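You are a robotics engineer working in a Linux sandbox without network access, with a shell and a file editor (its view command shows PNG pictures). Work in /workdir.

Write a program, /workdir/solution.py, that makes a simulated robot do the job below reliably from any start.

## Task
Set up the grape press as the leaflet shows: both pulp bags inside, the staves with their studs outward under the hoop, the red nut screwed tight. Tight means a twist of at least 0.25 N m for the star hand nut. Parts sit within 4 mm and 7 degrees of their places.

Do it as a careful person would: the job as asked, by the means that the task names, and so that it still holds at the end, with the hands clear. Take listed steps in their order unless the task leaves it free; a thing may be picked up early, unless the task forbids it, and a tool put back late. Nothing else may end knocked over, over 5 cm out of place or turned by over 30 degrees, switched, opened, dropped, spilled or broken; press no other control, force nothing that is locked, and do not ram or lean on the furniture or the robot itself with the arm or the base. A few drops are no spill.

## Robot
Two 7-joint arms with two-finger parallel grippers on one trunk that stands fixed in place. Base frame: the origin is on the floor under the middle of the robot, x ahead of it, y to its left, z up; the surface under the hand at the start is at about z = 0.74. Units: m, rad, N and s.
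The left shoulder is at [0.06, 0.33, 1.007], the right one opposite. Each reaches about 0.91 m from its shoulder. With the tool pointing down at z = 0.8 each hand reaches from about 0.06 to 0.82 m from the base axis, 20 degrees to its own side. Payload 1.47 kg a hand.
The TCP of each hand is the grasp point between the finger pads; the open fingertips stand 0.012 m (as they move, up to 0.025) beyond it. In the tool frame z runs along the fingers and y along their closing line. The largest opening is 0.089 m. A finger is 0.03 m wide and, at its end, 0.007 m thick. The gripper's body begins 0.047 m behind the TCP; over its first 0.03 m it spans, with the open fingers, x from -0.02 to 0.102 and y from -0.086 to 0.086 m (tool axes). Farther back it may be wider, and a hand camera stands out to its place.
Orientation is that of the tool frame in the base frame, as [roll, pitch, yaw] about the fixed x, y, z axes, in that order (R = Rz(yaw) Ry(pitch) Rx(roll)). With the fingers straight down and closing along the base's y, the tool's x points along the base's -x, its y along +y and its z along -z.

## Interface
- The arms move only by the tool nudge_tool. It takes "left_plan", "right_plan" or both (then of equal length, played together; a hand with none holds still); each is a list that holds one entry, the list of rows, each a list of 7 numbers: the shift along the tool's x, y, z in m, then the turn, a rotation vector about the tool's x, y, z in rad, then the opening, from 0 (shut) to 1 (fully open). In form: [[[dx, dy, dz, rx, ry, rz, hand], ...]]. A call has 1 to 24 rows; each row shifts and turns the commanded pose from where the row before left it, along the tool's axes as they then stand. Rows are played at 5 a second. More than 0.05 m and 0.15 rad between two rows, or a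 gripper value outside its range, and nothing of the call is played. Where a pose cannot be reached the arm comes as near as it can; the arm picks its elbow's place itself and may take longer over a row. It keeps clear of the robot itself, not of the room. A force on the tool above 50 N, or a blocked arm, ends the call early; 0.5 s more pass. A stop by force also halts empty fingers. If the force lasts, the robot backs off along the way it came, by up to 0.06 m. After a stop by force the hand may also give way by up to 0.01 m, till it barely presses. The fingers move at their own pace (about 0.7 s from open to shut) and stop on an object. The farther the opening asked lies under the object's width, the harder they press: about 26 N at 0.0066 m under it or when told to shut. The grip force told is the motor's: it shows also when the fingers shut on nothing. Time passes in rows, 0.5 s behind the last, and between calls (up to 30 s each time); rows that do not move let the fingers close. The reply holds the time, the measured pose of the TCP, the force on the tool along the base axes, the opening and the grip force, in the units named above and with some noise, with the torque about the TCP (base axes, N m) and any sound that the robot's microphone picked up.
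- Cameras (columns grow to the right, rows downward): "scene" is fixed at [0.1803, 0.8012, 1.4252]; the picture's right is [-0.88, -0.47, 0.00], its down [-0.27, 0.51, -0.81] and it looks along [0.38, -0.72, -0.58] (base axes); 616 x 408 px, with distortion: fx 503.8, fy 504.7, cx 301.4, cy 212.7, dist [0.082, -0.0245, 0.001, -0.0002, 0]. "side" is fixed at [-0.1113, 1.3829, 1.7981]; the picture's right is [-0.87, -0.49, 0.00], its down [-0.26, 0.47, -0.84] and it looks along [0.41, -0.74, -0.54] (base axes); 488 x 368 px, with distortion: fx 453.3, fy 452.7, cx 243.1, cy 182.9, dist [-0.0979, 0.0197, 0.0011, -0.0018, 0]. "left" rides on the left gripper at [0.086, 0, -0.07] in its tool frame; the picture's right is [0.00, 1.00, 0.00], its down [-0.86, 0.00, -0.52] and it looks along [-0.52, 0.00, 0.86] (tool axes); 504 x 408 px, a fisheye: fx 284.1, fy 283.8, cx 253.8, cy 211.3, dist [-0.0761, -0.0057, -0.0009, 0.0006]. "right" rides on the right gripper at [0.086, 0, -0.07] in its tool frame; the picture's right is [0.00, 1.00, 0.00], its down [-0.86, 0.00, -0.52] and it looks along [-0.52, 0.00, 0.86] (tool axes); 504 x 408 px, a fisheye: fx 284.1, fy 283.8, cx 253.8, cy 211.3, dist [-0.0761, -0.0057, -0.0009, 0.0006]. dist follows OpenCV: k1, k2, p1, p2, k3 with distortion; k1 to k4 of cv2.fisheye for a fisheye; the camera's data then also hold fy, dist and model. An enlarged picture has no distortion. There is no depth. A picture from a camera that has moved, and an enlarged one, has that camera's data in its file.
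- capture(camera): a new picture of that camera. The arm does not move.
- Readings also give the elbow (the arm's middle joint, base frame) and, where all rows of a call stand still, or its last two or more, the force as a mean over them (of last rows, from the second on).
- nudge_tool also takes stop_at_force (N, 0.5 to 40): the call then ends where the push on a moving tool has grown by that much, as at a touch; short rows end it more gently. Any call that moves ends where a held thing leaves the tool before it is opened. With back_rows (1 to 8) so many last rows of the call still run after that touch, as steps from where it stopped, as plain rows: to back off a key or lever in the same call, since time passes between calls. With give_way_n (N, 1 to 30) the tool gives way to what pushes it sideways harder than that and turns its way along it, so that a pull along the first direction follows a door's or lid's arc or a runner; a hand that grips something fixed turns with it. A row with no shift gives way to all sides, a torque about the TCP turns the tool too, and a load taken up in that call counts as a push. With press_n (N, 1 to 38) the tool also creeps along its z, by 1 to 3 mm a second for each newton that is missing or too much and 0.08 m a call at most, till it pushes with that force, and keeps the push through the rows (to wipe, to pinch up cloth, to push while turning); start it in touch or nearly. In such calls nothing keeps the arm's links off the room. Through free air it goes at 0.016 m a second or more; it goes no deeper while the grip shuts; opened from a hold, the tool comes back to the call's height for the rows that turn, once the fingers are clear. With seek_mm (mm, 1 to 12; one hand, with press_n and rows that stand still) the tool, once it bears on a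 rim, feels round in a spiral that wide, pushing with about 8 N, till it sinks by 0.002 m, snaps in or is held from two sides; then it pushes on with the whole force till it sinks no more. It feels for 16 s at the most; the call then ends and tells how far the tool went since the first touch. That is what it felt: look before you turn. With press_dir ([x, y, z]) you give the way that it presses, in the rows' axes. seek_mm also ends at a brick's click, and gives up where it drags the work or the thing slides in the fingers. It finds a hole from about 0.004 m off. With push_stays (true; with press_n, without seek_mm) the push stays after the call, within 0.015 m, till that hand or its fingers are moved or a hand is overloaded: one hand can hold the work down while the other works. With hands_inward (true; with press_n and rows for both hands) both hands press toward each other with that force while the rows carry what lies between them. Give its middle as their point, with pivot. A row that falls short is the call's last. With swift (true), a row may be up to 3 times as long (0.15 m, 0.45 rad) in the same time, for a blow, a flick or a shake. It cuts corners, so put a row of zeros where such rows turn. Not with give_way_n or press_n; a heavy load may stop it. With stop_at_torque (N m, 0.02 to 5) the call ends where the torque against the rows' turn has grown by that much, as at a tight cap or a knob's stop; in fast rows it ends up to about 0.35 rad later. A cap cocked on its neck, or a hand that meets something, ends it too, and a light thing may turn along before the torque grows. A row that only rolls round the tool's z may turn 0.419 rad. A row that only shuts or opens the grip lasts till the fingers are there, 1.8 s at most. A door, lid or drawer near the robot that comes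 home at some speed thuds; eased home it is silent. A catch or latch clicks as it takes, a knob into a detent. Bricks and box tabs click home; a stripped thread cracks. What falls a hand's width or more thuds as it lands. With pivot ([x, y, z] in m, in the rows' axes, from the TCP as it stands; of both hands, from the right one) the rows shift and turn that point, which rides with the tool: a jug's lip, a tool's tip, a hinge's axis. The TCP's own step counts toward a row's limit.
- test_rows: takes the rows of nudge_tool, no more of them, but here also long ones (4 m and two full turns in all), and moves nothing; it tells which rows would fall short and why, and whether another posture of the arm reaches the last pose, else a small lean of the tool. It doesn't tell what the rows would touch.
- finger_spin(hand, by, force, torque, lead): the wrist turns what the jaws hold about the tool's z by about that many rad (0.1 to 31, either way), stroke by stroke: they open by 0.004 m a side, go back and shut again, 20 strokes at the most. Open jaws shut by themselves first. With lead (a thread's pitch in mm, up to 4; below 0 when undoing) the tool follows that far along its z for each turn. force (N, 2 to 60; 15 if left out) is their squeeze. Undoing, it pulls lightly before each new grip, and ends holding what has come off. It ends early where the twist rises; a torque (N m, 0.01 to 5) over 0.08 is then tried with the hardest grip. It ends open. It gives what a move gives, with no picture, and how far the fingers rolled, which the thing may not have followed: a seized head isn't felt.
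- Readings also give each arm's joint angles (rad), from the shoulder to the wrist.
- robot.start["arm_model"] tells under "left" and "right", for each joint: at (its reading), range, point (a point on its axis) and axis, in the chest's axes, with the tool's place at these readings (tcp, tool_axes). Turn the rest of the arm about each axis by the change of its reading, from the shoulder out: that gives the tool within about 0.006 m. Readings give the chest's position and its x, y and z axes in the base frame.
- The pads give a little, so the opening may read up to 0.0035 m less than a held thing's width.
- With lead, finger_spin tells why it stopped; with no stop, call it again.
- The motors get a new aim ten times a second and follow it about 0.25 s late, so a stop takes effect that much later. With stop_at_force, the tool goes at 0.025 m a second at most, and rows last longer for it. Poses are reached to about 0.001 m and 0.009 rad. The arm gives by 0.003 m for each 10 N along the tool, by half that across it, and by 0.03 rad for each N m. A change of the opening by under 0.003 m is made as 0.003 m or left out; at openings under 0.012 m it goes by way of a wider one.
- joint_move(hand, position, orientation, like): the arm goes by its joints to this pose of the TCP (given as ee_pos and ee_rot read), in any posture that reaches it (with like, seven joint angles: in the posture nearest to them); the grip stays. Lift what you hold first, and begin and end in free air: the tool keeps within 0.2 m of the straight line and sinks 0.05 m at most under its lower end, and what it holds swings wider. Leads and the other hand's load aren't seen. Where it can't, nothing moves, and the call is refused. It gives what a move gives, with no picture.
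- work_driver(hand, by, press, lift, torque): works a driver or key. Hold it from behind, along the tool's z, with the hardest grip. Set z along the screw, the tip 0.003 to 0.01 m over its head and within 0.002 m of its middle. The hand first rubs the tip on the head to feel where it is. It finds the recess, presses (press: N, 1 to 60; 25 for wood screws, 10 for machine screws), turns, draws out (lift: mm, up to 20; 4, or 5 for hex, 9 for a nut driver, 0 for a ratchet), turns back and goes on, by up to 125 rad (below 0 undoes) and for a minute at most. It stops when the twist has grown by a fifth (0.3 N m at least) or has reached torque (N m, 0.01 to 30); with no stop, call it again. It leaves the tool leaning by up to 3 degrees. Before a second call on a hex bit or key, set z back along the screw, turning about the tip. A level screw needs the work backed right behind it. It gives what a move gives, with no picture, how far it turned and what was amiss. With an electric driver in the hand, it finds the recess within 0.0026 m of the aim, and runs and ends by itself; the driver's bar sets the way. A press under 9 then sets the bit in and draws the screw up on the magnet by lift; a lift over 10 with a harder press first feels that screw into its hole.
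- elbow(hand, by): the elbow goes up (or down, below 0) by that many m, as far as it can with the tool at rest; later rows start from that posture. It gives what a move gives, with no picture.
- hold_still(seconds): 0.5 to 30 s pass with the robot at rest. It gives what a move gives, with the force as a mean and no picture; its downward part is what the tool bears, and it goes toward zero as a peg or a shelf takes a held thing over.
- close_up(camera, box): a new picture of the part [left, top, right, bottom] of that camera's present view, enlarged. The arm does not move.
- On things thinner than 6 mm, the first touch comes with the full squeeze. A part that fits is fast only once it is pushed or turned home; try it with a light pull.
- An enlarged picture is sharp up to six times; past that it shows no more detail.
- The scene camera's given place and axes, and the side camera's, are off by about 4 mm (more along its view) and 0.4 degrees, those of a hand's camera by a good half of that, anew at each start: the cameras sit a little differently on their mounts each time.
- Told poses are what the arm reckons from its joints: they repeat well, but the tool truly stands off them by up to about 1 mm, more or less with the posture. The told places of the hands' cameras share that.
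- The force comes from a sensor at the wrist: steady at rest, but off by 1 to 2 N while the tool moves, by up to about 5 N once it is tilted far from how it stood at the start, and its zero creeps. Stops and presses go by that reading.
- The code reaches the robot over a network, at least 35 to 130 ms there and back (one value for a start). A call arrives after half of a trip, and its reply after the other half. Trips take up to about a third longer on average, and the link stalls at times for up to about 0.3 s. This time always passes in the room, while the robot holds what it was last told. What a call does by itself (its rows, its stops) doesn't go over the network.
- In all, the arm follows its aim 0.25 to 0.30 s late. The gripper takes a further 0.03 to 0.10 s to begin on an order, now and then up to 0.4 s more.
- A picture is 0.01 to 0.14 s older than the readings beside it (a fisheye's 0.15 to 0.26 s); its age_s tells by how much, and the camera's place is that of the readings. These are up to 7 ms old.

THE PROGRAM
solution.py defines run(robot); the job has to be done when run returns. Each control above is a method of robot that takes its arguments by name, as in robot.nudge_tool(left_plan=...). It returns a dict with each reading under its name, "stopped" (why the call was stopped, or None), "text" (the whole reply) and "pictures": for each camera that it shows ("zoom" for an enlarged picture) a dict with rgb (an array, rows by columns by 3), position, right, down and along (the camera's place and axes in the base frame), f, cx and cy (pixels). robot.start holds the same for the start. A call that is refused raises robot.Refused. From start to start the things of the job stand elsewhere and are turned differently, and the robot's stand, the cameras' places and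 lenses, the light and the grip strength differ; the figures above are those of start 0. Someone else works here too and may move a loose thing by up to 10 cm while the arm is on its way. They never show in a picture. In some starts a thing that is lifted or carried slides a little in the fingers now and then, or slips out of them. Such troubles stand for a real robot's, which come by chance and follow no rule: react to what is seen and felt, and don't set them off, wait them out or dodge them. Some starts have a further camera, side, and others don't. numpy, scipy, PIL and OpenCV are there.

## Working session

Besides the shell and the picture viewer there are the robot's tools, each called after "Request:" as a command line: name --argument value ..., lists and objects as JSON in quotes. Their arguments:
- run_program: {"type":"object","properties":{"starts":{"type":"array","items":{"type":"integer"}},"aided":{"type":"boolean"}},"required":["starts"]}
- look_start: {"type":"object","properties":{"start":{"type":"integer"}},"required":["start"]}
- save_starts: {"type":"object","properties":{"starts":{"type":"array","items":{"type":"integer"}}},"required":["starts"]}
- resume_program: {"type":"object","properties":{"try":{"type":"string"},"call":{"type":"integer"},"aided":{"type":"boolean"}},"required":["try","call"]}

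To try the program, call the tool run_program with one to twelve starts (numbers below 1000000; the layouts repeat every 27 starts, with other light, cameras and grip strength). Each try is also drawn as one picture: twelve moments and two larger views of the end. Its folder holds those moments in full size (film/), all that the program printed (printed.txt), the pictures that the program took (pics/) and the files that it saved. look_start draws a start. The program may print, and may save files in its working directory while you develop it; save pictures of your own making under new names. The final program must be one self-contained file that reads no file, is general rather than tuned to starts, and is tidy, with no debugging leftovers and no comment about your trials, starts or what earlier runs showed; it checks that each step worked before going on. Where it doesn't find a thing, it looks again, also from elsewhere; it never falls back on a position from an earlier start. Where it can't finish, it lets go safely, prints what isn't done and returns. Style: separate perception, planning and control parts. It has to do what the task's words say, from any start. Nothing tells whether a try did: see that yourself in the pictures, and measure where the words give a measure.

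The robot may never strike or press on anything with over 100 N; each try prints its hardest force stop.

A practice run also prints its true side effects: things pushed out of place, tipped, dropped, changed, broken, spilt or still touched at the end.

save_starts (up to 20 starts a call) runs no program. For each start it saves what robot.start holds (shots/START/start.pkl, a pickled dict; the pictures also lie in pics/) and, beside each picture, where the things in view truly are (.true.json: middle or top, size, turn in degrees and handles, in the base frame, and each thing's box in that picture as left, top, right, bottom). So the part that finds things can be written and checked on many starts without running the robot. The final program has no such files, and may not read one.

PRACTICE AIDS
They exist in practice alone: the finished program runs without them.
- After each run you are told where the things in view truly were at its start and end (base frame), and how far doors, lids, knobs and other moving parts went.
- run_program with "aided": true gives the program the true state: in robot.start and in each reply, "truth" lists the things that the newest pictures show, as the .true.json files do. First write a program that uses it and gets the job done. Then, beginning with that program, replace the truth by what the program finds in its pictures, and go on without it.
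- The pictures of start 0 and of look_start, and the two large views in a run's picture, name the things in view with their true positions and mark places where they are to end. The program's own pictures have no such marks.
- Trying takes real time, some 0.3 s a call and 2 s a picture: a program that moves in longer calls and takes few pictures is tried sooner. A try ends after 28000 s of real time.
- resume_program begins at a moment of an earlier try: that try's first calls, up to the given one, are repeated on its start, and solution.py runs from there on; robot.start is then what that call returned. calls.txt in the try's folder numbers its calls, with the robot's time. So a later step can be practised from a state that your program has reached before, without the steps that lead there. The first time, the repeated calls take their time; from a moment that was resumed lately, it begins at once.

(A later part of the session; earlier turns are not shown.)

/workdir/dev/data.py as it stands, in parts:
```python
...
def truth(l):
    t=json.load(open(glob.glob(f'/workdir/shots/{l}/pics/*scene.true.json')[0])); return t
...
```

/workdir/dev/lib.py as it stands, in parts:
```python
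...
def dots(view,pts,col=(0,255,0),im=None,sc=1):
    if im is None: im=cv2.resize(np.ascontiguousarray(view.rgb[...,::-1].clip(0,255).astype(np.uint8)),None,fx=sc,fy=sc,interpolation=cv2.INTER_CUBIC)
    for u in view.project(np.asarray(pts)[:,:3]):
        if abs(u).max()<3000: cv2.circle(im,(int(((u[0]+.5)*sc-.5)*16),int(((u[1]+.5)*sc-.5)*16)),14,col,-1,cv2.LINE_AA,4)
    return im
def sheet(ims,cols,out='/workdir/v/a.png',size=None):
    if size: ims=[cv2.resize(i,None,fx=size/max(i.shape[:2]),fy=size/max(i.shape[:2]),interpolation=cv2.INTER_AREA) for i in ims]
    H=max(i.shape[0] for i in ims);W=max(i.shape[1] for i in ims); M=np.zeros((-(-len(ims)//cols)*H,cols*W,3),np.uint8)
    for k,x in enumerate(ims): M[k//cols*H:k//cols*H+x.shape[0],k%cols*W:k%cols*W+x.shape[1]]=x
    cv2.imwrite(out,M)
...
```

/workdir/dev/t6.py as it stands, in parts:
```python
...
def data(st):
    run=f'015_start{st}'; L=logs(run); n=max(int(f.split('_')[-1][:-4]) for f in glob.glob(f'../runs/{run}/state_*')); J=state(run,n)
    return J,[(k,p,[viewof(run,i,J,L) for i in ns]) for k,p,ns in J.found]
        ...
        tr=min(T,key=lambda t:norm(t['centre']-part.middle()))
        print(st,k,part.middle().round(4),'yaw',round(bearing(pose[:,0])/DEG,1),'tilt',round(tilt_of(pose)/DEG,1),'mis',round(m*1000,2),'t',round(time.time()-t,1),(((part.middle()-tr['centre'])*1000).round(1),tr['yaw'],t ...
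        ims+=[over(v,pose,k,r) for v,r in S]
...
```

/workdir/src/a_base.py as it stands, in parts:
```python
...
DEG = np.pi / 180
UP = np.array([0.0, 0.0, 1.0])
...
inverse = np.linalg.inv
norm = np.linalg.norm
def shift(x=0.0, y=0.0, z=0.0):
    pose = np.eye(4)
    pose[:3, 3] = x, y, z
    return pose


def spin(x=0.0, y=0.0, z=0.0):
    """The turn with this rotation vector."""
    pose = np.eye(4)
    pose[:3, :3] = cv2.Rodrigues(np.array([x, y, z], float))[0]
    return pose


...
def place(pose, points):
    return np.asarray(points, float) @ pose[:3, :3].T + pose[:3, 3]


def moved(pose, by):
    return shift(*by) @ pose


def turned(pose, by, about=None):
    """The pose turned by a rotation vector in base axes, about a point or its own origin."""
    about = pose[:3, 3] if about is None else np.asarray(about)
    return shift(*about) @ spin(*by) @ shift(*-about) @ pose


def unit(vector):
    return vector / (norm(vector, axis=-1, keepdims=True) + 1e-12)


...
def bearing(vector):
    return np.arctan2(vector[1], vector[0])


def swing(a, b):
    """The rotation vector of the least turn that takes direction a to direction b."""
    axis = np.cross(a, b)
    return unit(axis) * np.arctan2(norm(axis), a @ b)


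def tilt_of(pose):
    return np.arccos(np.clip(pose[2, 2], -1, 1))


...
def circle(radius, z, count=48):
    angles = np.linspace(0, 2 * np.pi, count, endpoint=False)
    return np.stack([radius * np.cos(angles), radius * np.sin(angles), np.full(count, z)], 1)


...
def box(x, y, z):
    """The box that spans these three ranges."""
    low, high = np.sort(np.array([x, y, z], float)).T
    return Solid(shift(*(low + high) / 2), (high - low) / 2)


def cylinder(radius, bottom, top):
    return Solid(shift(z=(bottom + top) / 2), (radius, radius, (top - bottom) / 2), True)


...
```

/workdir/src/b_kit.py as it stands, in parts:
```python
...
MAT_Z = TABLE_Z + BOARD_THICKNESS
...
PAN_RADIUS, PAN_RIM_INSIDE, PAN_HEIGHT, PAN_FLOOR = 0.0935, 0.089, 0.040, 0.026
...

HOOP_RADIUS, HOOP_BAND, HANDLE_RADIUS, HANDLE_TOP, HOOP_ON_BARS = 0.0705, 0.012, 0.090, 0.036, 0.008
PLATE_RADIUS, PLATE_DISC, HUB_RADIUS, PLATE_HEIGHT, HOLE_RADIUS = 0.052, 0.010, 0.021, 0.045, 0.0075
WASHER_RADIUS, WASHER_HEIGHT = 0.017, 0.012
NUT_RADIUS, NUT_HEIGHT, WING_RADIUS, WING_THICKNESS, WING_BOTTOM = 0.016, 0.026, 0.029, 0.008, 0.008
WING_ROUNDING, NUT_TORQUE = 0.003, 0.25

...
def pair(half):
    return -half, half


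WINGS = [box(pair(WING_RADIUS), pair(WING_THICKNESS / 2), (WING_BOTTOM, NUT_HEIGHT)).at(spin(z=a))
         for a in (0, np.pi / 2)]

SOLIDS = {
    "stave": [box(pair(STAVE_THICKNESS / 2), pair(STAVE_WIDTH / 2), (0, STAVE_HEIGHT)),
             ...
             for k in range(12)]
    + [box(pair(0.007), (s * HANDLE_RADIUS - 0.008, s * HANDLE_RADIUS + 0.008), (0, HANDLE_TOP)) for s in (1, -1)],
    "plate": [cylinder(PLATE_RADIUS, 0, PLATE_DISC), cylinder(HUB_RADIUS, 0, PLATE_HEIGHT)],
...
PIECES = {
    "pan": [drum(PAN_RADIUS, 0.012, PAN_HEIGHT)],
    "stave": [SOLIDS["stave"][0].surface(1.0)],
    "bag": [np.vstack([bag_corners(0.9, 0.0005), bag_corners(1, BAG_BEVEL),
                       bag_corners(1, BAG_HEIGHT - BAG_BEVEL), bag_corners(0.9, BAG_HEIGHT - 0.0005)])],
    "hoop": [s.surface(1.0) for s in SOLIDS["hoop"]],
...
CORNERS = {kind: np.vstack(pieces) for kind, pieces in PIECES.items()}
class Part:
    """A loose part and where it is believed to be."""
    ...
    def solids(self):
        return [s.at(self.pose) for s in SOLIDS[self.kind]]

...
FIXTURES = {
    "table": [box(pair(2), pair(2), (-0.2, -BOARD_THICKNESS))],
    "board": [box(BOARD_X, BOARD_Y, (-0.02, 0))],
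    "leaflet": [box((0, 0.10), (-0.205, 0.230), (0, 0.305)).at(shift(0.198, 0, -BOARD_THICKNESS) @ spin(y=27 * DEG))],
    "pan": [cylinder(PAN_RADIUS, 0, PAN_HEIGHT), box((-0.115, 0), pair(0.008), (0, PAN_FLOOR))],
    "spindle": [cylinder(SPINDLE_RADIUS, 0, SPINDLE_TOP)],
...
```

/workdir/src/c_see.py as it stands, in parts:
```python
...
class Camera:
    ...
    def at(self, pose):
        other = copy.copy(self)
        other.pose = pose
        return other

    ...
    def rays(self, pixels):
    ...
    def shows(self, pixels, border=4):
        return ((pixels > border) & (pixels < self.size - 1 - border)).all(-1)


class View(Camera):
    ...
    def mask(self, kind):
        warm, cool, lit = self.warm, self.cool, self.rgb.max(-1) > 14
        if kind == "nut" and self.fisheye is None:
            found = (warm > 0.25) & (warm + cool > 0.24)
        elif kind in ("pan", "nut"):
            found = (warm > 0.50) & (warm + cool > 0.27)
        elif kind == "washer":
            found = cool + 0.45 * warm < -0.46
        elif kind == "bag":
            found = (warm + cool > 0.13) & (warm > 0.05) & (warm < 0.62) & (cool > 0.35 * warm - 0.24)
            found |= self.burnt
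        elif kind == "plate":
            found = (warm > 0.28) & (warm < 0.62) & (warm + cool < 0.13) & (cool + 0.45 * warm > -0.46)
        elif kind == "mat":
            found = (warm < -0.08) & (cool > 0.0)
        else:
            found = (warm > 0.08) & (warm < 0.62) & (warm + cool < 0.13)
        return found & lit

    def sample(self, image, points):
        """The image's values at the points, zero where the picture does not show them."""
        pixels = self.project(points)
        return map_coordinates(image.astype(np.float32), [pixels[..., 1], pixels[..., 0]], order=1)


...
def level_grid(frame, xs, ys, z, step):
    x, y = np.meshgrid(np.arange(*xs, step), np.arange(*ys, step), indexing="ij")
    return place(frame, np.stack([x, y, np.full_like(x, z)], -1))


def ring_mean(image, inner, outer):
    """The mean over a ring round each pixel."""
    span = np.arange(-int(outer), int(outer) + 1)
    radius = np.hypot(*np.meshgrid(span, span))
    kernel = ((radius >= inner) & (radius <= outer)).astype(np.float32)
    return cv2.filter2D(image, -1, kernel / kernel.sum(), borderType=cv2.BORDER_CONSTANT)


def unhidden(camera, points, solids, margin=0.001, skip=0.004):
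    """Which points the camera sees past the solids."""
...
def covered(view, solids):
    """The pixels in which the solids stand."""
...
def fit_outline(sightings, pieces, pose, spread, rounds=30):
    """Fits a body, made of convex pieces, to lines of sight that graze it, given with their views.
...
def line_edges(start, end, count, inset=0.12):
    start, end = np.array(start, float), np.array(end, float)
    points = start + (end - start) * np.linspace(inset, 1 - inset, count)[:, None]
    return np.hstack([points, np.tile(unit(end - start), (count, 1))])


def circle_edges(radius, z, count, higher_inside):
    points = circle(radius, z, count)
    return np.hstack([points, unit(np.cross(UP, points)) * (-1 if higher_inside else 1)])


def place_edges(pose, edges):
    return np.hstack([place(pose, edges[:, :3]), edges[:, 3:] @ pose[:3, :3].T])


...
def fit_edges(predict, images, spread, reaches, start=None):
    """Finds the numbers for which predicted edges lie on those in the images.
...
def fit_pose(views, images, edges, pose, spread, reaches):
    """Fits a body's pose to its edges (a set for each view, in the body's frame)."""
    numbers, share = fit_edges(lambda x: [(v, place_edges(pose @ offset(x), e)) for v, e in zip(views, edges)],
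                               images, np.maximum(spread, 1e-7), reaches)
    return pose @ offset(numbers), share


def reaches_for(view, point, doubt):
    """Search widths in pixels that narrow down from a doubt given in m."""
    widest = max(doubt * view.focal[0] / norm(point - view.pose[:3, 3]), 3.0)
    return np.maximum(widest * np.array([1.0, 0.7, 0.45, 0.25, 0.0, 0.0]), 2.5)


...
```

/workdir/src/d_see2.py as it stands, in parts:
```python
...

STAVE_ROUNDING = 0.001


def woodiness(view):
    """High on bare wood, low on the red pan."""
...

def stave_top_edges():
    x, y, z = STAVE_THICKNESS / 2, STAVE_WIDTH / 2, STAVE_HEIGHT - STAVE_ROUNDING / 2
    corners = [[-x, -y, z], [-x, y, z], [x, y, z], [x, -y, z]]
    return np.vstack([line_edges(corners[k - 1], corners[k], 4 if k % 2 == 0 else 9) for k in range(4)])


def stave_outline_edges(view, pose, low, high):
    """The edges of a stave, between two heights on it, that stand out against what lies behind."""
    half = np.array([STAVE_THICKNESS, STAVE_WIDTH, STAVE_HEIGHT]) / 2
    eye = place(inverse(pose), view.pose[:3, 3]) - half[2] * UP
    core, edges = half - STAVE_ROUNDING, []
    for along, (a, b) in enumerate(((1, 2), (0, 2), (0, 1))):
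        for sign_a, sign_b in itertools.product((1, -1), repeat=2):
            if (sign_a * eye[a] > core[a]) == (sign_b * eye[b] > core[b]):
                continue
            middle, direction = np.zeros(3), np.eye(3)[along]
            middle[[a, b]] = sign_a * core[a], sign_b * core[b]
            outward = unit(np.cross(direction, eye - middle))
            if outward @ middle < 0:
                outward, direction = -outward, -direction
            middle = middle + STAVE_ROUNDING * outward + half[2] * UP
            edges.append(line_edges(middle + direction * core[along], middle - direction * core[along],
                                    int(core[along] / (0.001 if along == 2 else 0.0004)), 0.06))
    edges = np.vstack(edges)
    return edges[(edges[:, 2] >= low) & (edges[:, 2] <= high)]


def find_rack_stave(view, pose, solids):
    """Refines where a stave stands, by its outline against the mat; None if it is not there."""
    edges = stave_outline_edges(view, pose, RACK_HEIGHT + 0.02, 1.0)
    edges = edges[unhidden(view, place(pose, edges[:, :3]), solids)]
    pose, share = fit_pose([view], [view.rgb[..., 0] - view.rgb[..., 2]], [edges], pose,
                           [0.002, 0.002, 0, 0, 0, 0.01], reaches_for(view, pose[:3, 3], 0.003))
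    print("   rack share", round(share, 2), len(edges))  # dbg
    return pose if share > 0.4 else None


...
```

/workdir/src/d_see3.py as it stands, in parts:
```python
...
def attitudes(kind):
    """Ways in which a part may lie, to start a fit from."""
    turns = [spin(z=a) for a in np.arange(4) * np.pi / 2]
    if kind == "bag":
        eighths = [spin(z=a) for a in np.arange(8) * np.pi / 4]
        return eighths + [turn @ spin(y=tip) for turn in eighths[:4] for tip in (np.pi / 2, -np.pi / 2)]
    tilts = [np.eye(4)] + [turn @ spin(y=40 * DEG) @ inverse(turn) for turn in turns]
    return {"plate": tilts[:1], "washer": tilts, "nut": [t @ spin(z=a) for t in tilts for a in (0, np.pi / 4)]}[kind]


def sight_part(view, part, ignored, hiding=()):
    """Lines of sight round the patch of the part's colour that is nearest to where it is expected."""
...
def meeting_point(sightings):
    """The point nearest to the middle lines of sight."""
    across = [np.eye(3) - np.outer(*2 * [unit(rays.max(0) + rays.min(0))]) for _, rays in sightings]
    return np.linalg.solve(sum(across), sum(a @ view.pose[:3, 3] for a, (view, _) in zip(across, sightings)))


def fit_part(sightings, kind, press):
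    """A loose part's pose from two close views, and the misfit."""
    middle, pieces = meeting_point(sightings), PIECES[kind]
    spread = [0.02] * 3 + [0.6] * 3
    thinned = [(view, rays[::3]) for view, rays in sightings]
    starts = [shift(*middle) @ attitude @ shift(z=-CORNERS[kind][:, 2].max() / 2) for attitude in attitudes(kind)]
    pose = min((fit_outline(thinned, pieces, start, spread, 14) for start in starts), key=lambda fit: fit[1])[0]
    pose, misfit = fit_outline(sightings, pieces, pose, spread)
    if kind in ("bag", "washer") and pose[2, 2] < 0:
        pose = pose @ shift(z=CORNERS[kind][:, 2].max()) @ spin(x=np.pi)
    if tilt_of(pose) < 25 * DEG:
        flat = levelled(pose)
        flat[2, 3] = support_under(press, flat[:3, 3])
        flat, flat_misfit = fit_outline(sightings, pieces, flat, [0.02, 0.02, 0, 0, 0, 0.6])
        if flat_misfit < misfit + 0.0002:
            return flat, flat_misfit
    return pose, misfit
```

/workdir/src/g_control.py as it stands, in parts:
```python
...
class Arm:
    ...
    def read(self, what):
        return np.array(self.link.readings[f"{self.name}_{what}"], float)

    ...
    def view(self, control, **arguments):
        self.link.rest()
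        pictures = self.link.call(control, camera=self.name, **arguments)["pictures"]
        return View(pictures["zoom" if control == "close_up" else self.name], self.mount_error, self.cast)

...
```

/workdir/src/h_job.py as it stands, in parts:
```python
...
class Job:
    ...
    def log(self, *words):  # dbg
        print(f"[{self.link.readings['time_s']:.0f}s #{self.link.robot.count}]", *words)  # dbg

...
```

View /workdir/v/a.png

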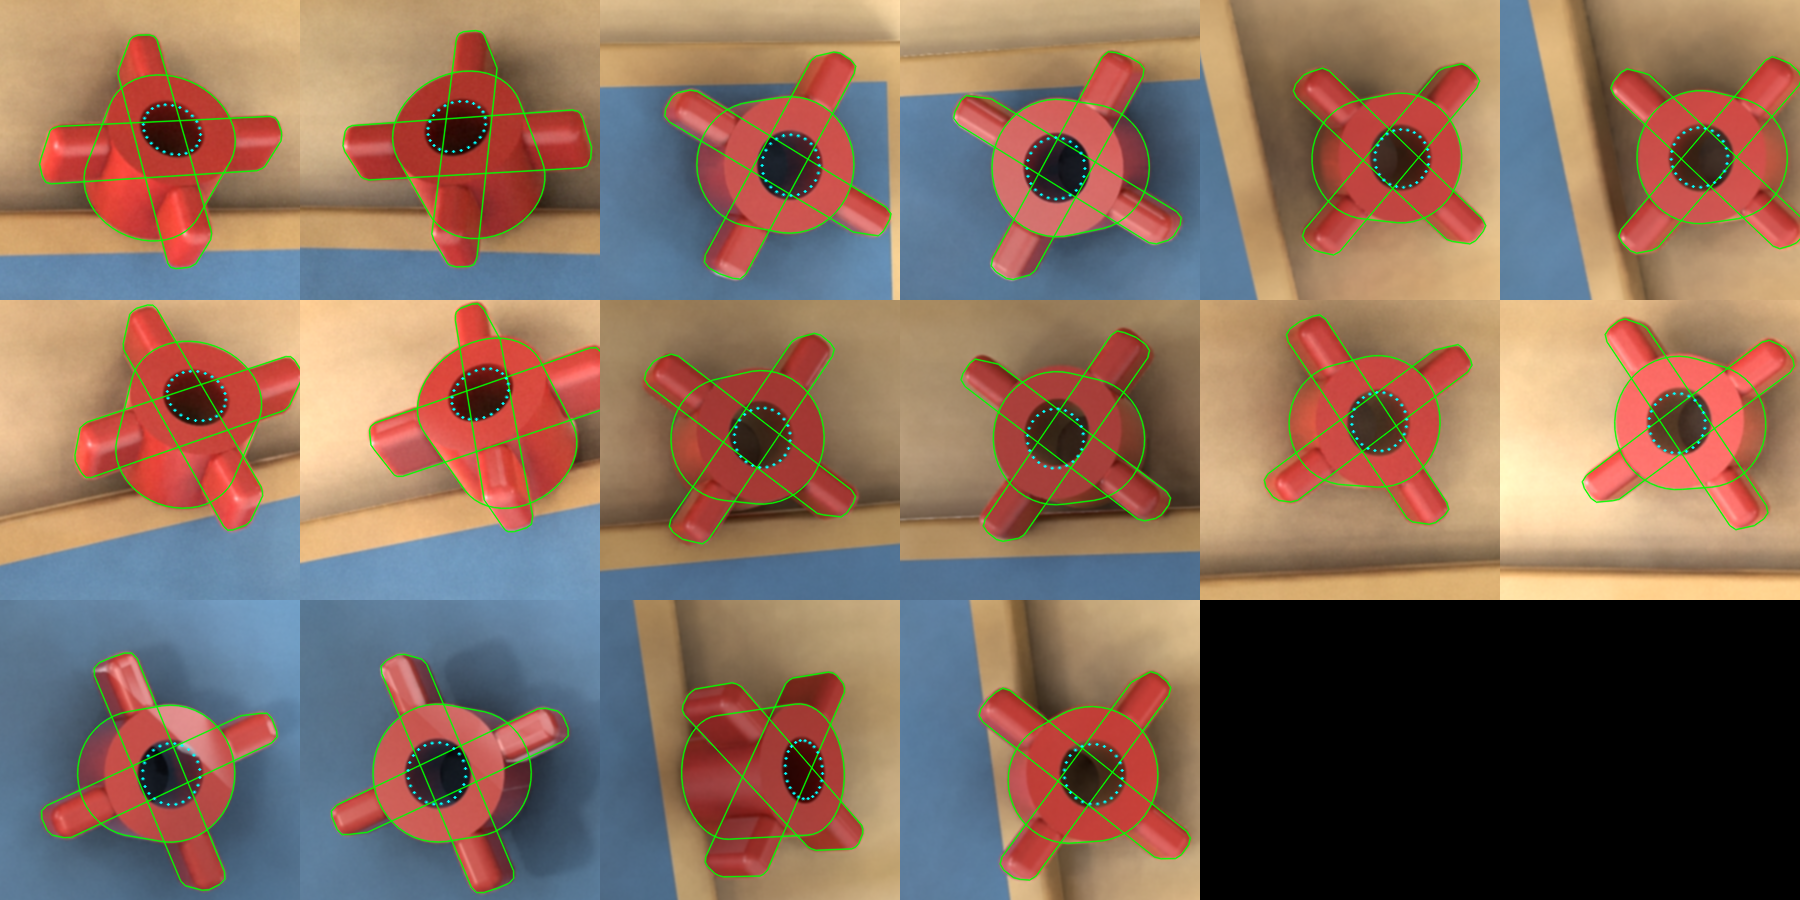

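```bash
cd /workdir && python3 - <<'E'
s=open('src/b_kit.py').read()
s=s.replace("= 0.016, 0.026, 0.029, 0.008, 0.008","= 0.0149, 0.025, 0.0278, 0.0072, 0.009").replace("WING_ROUNDING, NUT_TORQUE = 0.003","WING_ROUNDING, NUT_TORQUE = 0.0022")
s=s.replace("(WING_BOTTOM, NUT_HEIGHT)","(WING_BOTTOM, NUT_HEIGHT - 0.0005)")
open('src/b_kit.py','w').write(s)
s=open('src/d_see3.py').read()
a=s.index('def fit_part')
s=s[:a]+'''def washer_edges(view, pose):
    """The rim and the hole of the top face, and as much of the lower rim as the view shows."""
    lower = circle_edges(WASHER_RADIUS, 0, 40, True)
    eye = place(inverse(pose), view.pose[:3, 3])
    return np.vstack([circle_edges(WASHER_RADIUS, WASHER_HEIGHT, 60, True), circle_edges(HOLE_RADIUS, WASHER_HEIGHT, 40, False),
                      lower[((eye - lower[:, :3]) * lower[:, :3]).sum(1) > 0.15 * WASHER_RADIUS * norm(eye)]])


def fit_washer(views, pose, spread, hiding=()):
    """The washer's side mirrors what is round it, so its edges tell more than its colour."""
    edges = [washer_edges(view, pose) for view in views]
    edges = [e[unhidden(view, place(pose, e[:, :3]), hiding, skip=0)] for view, e in zip(views, edges)]
    pose, share = fit_pose(views, [view.rgb for view in views], edges, pose, np.multiply(spread, [1, 1, 1, 1, 1, 0]),
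                           reaches_for(views[0], pose[:3, 3], 0.0025))
    return pose, 0.002 * (1 - share)


def refit(sightings, kind, pose, spread):
    """A part's pose, from a near guess; and the misfit."""
    if kind == "washer":
        return fit_washer([view for view, _ in sightings], pose, spread)
    return fit_outline(sightings, PIECES[kind], pose, spread)


def fit_part(sightings, kind, press):
    """A loose part's pose from two close views; and the misfit."""
    middle, height, spread = meeting_point(sightings), CORNERS[kind][:, 2].max(), [0.02] * 3 + [0.6] * 3
    thinned = [(view, rays[::3]) for view, rays in sightings]
    starts = [shift(*middle) @ attitude @ shift(z=-height / 2) for attitude in attitudes(kind)]
    shapes = [PIECES[kind]] + (kind == "washer") * [[circle(WASHER_RADIUS, WASHER_HEIGHT)]]
    fits = sorted((fit_outline(thinned, shape, start, spread, 14) for start in starts for shape in shapes), key=lambda fit: fit[1])
    poses = [pose if pose[2, 2] > 0 or kind == "nut" else pose @ shift(z=height) @ spin(x=np.pi) for pose, _ in fits]
    pose, misfit = min((refit(sightings, kind, pose, spread) for pose in poses[:10 if kind == "washer" else 2]),
                       key=lambda fit: fit[1])
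    if tilt_of(pose) < 4 * DEG:
        pose = turned(pose, swing(pose[:3, 2], UP), place(pose, height * UP))
        pose, misfit = refit(sightings, kind, pose, [0.02, 0.02, 0.02, 0, 0, 0.6])
    return pose, misfit
'''
open('src/d_see3.py','w').write(s)
E
cd dev; sed -i "s/'mis',round(m\*1000,2)/'low',round(part.corners()[:,2].min(),4),'mis',round(m*1000,2)/" t6.py; python3 t6.py washer,plate
```

```text
54 plate [ 0.742  -0.1906  0.7663] yaw 0.6 tilt 24.5 low 0.7243 mis 1.73 t 0.1 
54 washer [ 0.6748 -0.2944  0.7601] yaw 2.8 tilt 0.0 low 0.7541 mis 0.06 t 0.4 
55 plate [ 0.7238 -0.1623  0.7739] yaw -1.7 tilt 5.3 low 0.7468 mis 1.24 t 0.1 
55 washer [ 0.6799 -0.4052  0.7559] yaw 19.6 tilt 43.3 low 0.7399 mis 0.23 t 0.4 
59 plate [ 0.7715 -0.2308  0.7738] yaw 0.4 tilt 4.3 low 0.7475 mis 1.87 t 0.1 
59 washer [ 0.7341 -0.3238  0.7576] yaw -0.9 tilt 0.0 low 0.7516 mis 0.39 t 0.4 
62 plate [ 0.7698 -0.3194  0.7752] yaw 6.6 tilt 0.0 low 0.7527 mis 0.67 t 0.1 
62 washer [ 0.8295 -0.405   0.7579] yaw 8.9 tilt 0.0 low 0.7519 mis 0.38 t 0.4 
67 plate [ 0.7703 -0.2328  0.7743] yaw -9.2 tilt 4.2 low 0.748 mis 1.02 t 0.1 
67 washer [ 0.7418 -0.4368  0.759 ] yaw 0.6 tilt 0.0 low 0.753 mis 0.42 t 0.4 
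69 plate [ 0.7631 -0.2253  0.7666] yaw 2.3 tilt 35.4 low 0.7182 mis 1.69 t 0.1 
69 washer [ 0.793  -0.4841  0.7543] yaw -8.6 tilt 35.0 low 0.7397 mis 0.26 t 0.3 
70 plate [ 0.7693 -0.0261  0.7752] yaw -4.3 tilt 5.3 low 0.748 mis 0.61 t 0.1 
70 washer [ 0.7004 -0.3323  0.7453] yaw 4.8 tilt 0.0 low 0.7393 mis 0.98 t 0.4 
77 plate [ 0.7701 -0.1656  0.7419] yaw 14.5 tilt 45.8 low 0.6889 mis 3.13 t 0.1 
77 washer [ 0.8108 -0.4165  0.7552] yaw 4.9 tilt 42.0 low 0.7393 mis 0.44 t 0.3 
(504, 504, 3)
```

View /workdir/v/a.png

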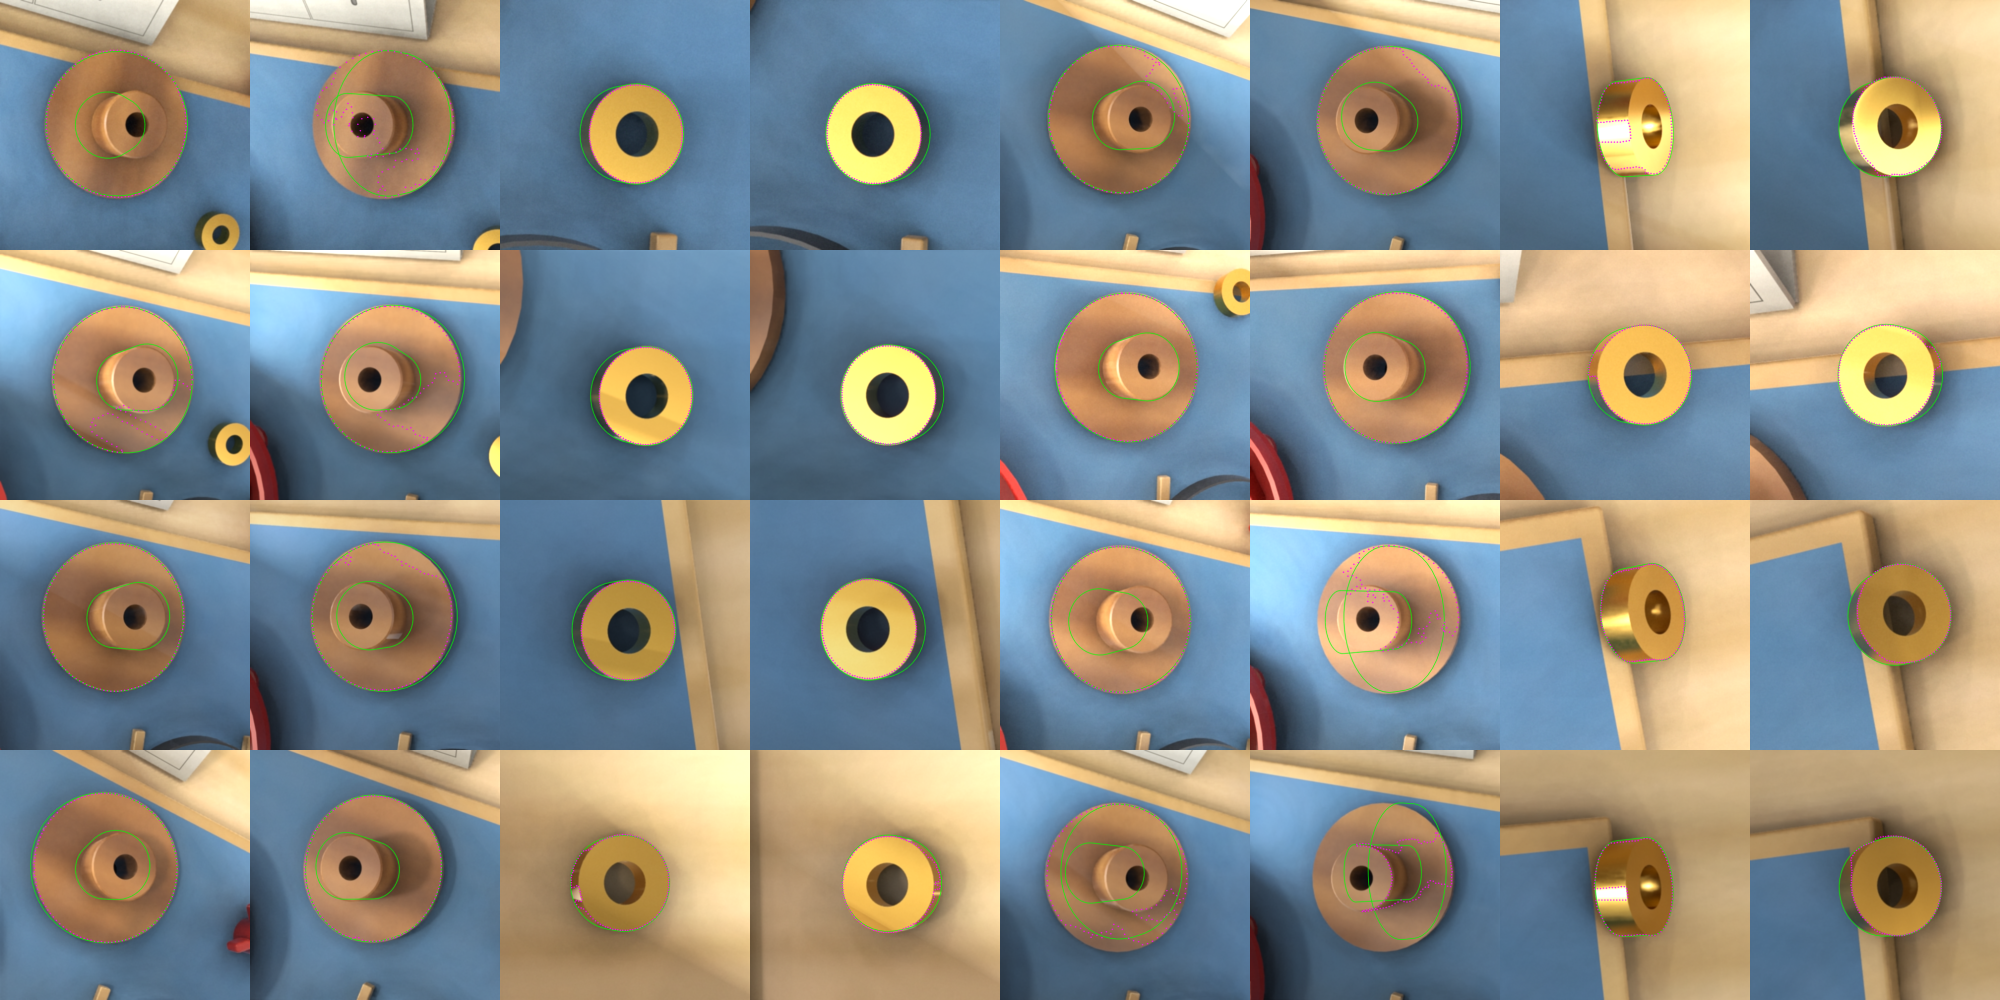

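```bash
cd /workdir && python3 - <<'E'
s=open('src/c_see.py').read()
s=s.replace("(warm > 0.28) & (warm < 0.62) & (warm + cool < 0.13) & (cool","(warm > 0.27) & (warm < 0.62) & (warm + cool < 0.30) & (cool")
open('src/c_see.py','w').write(s)
s=open('src/d_see3.py').read()
a=s.index('def washer_edges'); b=s.index('def fit_part')
s=s[:a]+'''RIMS = {"washer": [(WASHER_RADIUS, WASHER_HEIGHT), (HOLE_RADIUS, WASHER_HEIGHT)],
        "plate": [(PLATE_RADIUS, PLATE_DISC), (HOLE_RADIUS, PLATE_HEIGHT)]}


def rim_edges(view, kind, pose):
    """The upper rim and the hole of a round part, and as much of its lower rim as the view shows."""
    radius, eye = RIMS[kind][0][0], place(inverse(pose), view.pose[:3, 3])
    lower = circle_edges(radius, 0, 40, True)
    lower = lower[((eye - lower[:, :3]) * lower[:, :3]).sum(1) > 0.15 * radius * norm(eye)]
    return np.vstack([circle_edges(*rim, 50, True) for rim in RIMS[kind]] + [lower])


def refit(sightings, kind, pose, spread, hiding=()):
    """A part's pose, from a near guess; and the misfit. Shiny round parts are told by their edges."""
    if kind not in RIMS:
        return fit_outline(sightings, PIECES[kind], pose, spread)
    views = [view for view, _ in sightings]
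    hiding = list(hiding) + Part(kind, pose).solids()[1:]
    edges = [rim_edges(view, kind, pose) for view in views]
    edges = [e[unhidden(view, place(pose, e[:, :3]), hiding)] for view, e in zip(views, edges)]
    pose, share = fit_pose(views, [view.rgb for view in views], edges, pose, np.multiply(spread, [1, 1, 1, 1, 1, 0]),
                           reaches_for(views[0], pose[:3, 3], 0.0025 if kind == "washer" else 0.005))
    return pose, 0.002 * (1 - share)


'''+s[b:]
s=s.replace("fits = sorted((fit_outline(thinned, shape, start, spread, 14) for start","first = spread[:3] + [0] * 3 if kind == \"plate\" else spread\n    fits = sorted((fit_outline(thinned, shape, start, first, 14) for start")
s=s.replace('''{"plate": tilts[:1], "washer": tilts,''','''{"plate": tilts[:1] + [turn @ spin(y=8 * DEG) for turn in turns], "washer": tilts,''').replace('poses[:10 if kind == "washer" else 2]','poses[:10 if kind in RIMS else 2]')
open('src/d_see3.py','w').write(s)
E
cd dev; python3 t6.py plate; cp ../v/a.png ../v/b.png; cat > t7.py <<'E'
from t6 import *
ims=[]
for st in (54,59,69,70):
    J,D=data(st)
    for k,p,V in D:
        if k=='hoop': ims+=[np.ascontiguousarray(v.rgb[...,::-1].clip(0,255).astype(np.uint8)) for v in V]
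sheet(ims,4)
E
python3 t7.py
```

```text
54 plate [ 0.7428 -0.1968  0.7768] yaw -0.0 tilt 0.0 low 0.7543 mis 0.17 t 0.2 
55 plate [ 0.7217 -0.1606  0.7765] yaw 0.0 tilt 0.0 low 0.754 mis 0.1 t 0.2 
59 plate [ 0.7702 -0.2285  0.776 ] yaw 0.0 tilt 0.0 low 0.7535 mis 0.15 t 0.3 
62 plate [ 0.7698 -0.3191  0.7774] yaw 0.0 tilt 0.0 low 0.7549 mis 0.51 t 0.2 
67 plate [ 0.7697 -0.2301  0.7769] yaw -90.0 tilt 0.0 low 0.7544 mis 0.1 t 0.3 
69 plate [ 0.7652 -0.2364  0.7768] yaw 0.0 tilt 0.0 low 0.7543 mis 0.08 t 0.2 
70 plate [ 0.7697 -0.029   0.777 ] yaw -0.0 tilt 0.0 low 0.7545 mis 0.17 t 0.2 
77 plate [ 0.7667 -0.1716  0.7772] yaw -90.0 tilt 0.0 low 0.7547 mis 0.07 t 0.2 
(504, 504, 3)
```

View /workdir/v/a.png

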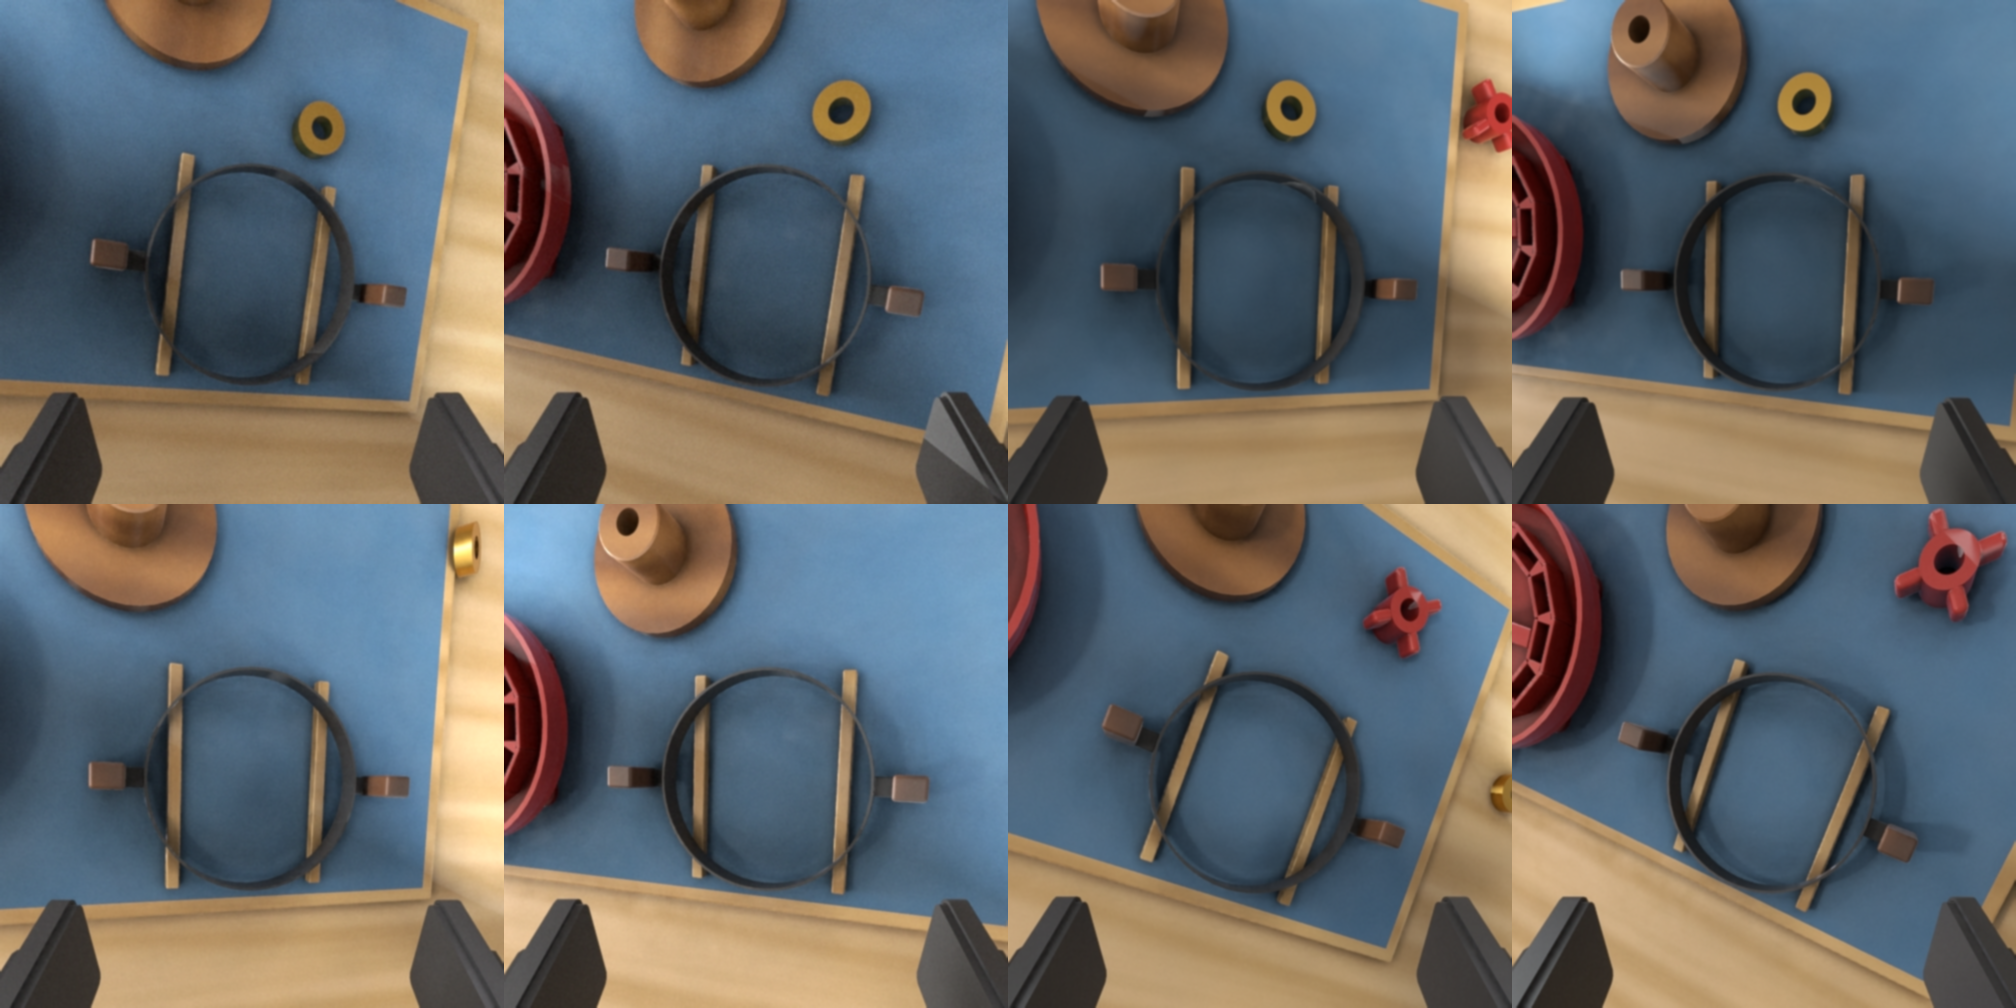

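```bash
cd /workdir && python3 - <<'E'
s=open('src/d_see2.py').read()
a=s.index('def stave_top_edges'); b=s.index('def find_rack_stave')
s=s[:a]+'''def stave_outline_edges(view, pose, low, high):
    """The edges of a stave, between two heights on it, that stand out against what lies behind."""
    edges = box_edges(view, pose, SOLIDS["stave"][0], (0.0008, 0.0008, 0.002))
    return edges[(edges[:, 2] >= low) & (edges[:, 2] <= high)]


'''+s[b:]
s=s.replace("STAVE_ROUNDING = 0.001\n\n\n","")
open('src/d_see2.py','w').write(s)
s=open('src/c_see.py').read()
s=s.replace('''def place_edges(''','''def box_edges(view, pose, solid, spacings, rounding=0.001):
    """The outline that a box of a body shows in a view, the box on its higher side."""
    eye = place(inverse(pose @ solid.pose), view.pose[:3, 3])
    core, edges = solid.half - rounding, []
    for along, (a, b) in enumerate(((1, 2), (0, 2), (0, 1))):
        for sign_a, sign_b in itertools.product((1, -1), repeat=2):
            if (sign_a * eye[a] > core[a]) == (sign_b * eye[b] > core[b]):
                continue
            middle, direction = np.zeros(3), np.eye(3)[along]
            middle[[a, b]] = sign_a * core[a], sign_b * core[b]
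            outward = unit(np.cross(direction, eye - middle))
            if outward @ middle < 0:
                outward, direction = -outward, -direction
            middle = middle + rounding * outward
            edges.append(line_edges(middle + direction * core[along], middle - direction * core[along],
                                    int(2 * core[along] / spacings[along]), 0.06))
    return place_edges(solid.pose, np.vstack(edges))


def place_edges(''')
open('src/c_see.py','w').write(s)
s=open('src/b_kit.py').read()
s=s.replace('''    + [box(pair(0.007), (s * HANDLE_RADIUS - 0.008, s * HANDLE_RADIUS + 0.008), (0, HANDLE_TOP)) for s in (1, -1)],''','''    + HANDLES,''')
s=s.replace('''SOLIDS = {''','''HANDLES = [box(pair(0.007), pair(HANDLE_WIDTH / 2), (0.001, HANDLE_TOP)).at(shift(y=s * HANDLE_RADIUS)) for s in (1, -1)]

SOLIDS = {''')
s=s.replace("HOOP_RADIUS, HOOP_BAND, HANDLE_RADIUS, HANDLE_TOP, HOOP_ON_BARS = 0.0705, 0.012, 0.090, 0.036, 0.008","HOOP_RADIUS, HOOP_THICKNESS, HOOP_BAND, HOOP_ON_BARS = 0.0705, 0.003, 0.012, 0.008\nHANDLE_RADIUS, HANDLE_WIDTH, HANDLE_TOP = 0.090, 0.016, 0.036")
open('src/b_kit.py','w').write(s)
open('src/d_see4.py','w').write('''

# ----------------------------------------------------------------------------- the hoop

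def find_hoop(views, press, ignored):
    """The hoop's pose, roughly: a thin dark ring, turned as the two brown spots beside it are."""
    step, bottom = 0.002, MAT_Z + HOOP_ON_BARS
    grid = level_grid(press, (-0.42, 0.34), (-0.62, 0.62), HOOP_ON_BARS + HOOP_BAND / 2, step)
    score = 0
    for view in views:
        bright = view.sample(view.rgb.max(-1), grid) + 1
        around = cv2.morphologyEx(bright, cv2.MORPH_CLOSE, np.ones((7, 7), np.uint8))
        line = np.minimum(1 - bright / around, 0.3) * view.sample((view.warm < 0.2) & ~covered(view, ignored), grid) * (bright > 2)
        score = np.maximum(score, ring_mean(line.astype(np.float32), HOOP_RADIUS / step - 1, HOOP_RADIUS / step + 1))
    if score.max() < 0.07:
        return None
    centre = grid[np.unravel_index(score.argmax(), score.shape)] * (1, 1, 0) + bottom * UP
    poses = [shift(*centre) @ spin(z=angle) for angle in np.arange(-90, 90, 2) * DEG]
    spots = np.array([place(pose, [[0, s * HANDLE_RADIUS, z] for s in (1, -1) for z in (0.02, 0.03, HANDLE_TOP)]) for pose in poses])
    brown = sum(view.sample((view.warm > 0.0) & (view.cool > -0.3), spots) for view in views).reshape(len(poses), 2, 3).sum(2)
    brown = np.sqrt(brown).sum(1)
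    return poses[sum(np.roll(brown, k) for k in range(-2, 3)).argmax()]


def band_edges(view, pose):
    """The inner and the outer outline of the hoop's band, the band on the higher side."""
    eye, edges = place(inverse(pose), view.pose[:3, 3]), []
    for side in (1, -1):
        ring = circle_edges(HOOP_RADIUS + side * HOOP_THICKNESS / 2, 0, 90, side > 0)
        wall_shows = side * ((eye - ring[:, :3]) * ring[:, :3]).sum(1) > 0
        ring[~wall_shows, 2] = HOOP_BAND
        edges.append(ring[np.abs(ring[:, 0]) > 0.01])
    return np.vstack(edges)


def fit_hoop(views, pose, spread, hiding=(), doubt=0.005):
    """The hoop's pose, from a near guess; and the misfit."""
    hiding = list(hiding)
    edges = [band_edges(view, pose) for view in views]
    edges += [np.vstack([box_edges(view, pose, handle, [0.002] * 3) for handle in HANDLES]) for view in views]
    edges = [e[unhidden(view, place(pose, e[:, :3]), hiding)] for view, e in zip(2 * views, edges)]
    images = [-40 * np.log(view.rgb.max(-1) + 5) for view in views] + [view.rgb for view in views]
    pose, share = fit_pose(2 * views, images, edges, pose, spread, reaches_for(views[0], pose[:3, 3], doubt))
    return pose, 0.002 * (1 - share)
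''')
E
cd dev; cat > t7.py <<'E'
from t6 import *
ims=[]; pl=[]
for st in (54,55,59,62,67,69,70,77):
    J,D=data(st); ign=[s.at(J.press) for s in FIXTURES['leaflet']+[cylinder(PAN_RADIUS+.01,0,PAN_HEIGHT)]]
    tr=[t for t in truth(st%27)['things'] if 'hoop' in t['name']][0]
    for k,p,V in D:
        if k=='hoop':
            a=find_hoop(J.wide,J.press,ign); b=find_hoop(V,J.press,ign); c,m=fit_hoop(V,b,[.005]*3+[.03]*3)
            print(st,*[(((place(x,[0,0,.018])-tr['centre'])*1000).round(1).tolist(),round(float(bearing(x[:,0])/DEG),1)) for x in (a,b,c)],round(tilt_of(c)/DEG,1),round(m*1000,2))
            if st in (54,69): ims+=[dots(v,place(c,np.vstack([band_edges(v,c)]+[box_edges(v,c,h,[.002]*3) for h in HANDLES])[:,:3]),sc=2)[280:820,120:880] for v in V]
        if k=='plate':
            part=Part(k,shift(*p[:2],MAT_Z)); S=[(v,sight_part(v,part,ign)) for v in V]; pose,m=fit_part(S,k,J.press)
            def pred(x):
                out=[]
                for v in V:
                    e=rim_edges(v,k,pose).copy(); e[:50,2]+=x[3]; e[50:100,2]+=x[4]; e[:50,:2]*=1+x[5]/.052; e[100:,:2]*=1+x[5]/.052; e[50:100,:2]*=1+x[6]/.0075
                    e=e[unhidden(v,place(pose,rim_edges(v,k,pose)[:,:3]),Part(k,pose).solids()[1:])]
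                    out.append((v,place_edges(moved(pose,x[:3]),e)))
                return out
            x,sh=fit_edges(pred,[v.rgb for v in V],[.01]*7,(5,4,3,2.5,2.5)); pl.append([pose[2,3]+x[2],.010+x[3],.045+x[4],.052+x[5],.0075+x[6],sh])
print(np.round(pl,4)); sheet(ims,2)
E
python3 t7.py
```

```text
54 ([1.5, -1.4, 0.0], 0.0) ([-0.5, 0.6, 0.0], 0.0) ([0.1, -1.4, -2.2], -0.1) 1.9 1.08
55 ([-1.3, -8.5, 0.0], 0.0) ([-1.3, -0.5, 0.0], 0.0) ([-0.2, 0.3, -3.4], 0.3) 1.5 1.07
59 ([2.5, 2.6, 0.0], 0.0) ([0.5, 2.6, 0.0], 0.0) ([0.4, 1.2, -3.2], -0.0) 0.4 0.96
62 ([-2.6, 1.4, 0.0], 0.0) ([-0.6, -0.6, 0.0], 0.0) ([-0.4, 0.0, -3.4], 0.3) 1.1 0.98
67 ([-3.1, -4.5, 0.0], 0.0) ([-1.1, -0.5, 0.0], 0.0) ([-0.2, 0.1, -4.5], 0.3) 0.5 0.94
69 ([-3.3, 2.5, 0.0], 0.0) ([0.7, 0.5, 0.0], 0.0) ([0.3, -0.1, -3.5], -0.4) 0.5 0.97
70 ([4.3, 2.1, 0.0], 0.0) ([-1.7, 0.0, 0.0], 0.0) ([-0.3, 0.8, -2.4], 0.4) 1.2 1.25
77 ([1.0, -7.8, 0.0], 0.0) ([1.0, 2.2, 0.0], 0.0) ([0.9, 1.9, -3.0], 0.2) 1.3 1.07
[[0.7544 0.01   0.0451 0.0519 0.0076 0.935 ]
 [0.754  0.0099 0.0451 0.052  0.0077 0.965 ]
 [0.7535 0.0099 0.0451 0.0521 0.0076 0.925 ]
 [0.755  0.0099 0.0452 0.0519 0.0076 0.855 ]
 [0.7546 0.0101 0.0451 0.0518 0.0077 0.945 ]
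 [0.7544 0.01   0.0451 0.0519 0.0076 0.96  ]
 [0.7545 0.0099 0.0451 0.052  0.0077 0.975 ]
 [0.7546 0.0099 0.0451 0.052  0.0077 0.965 ]]
```

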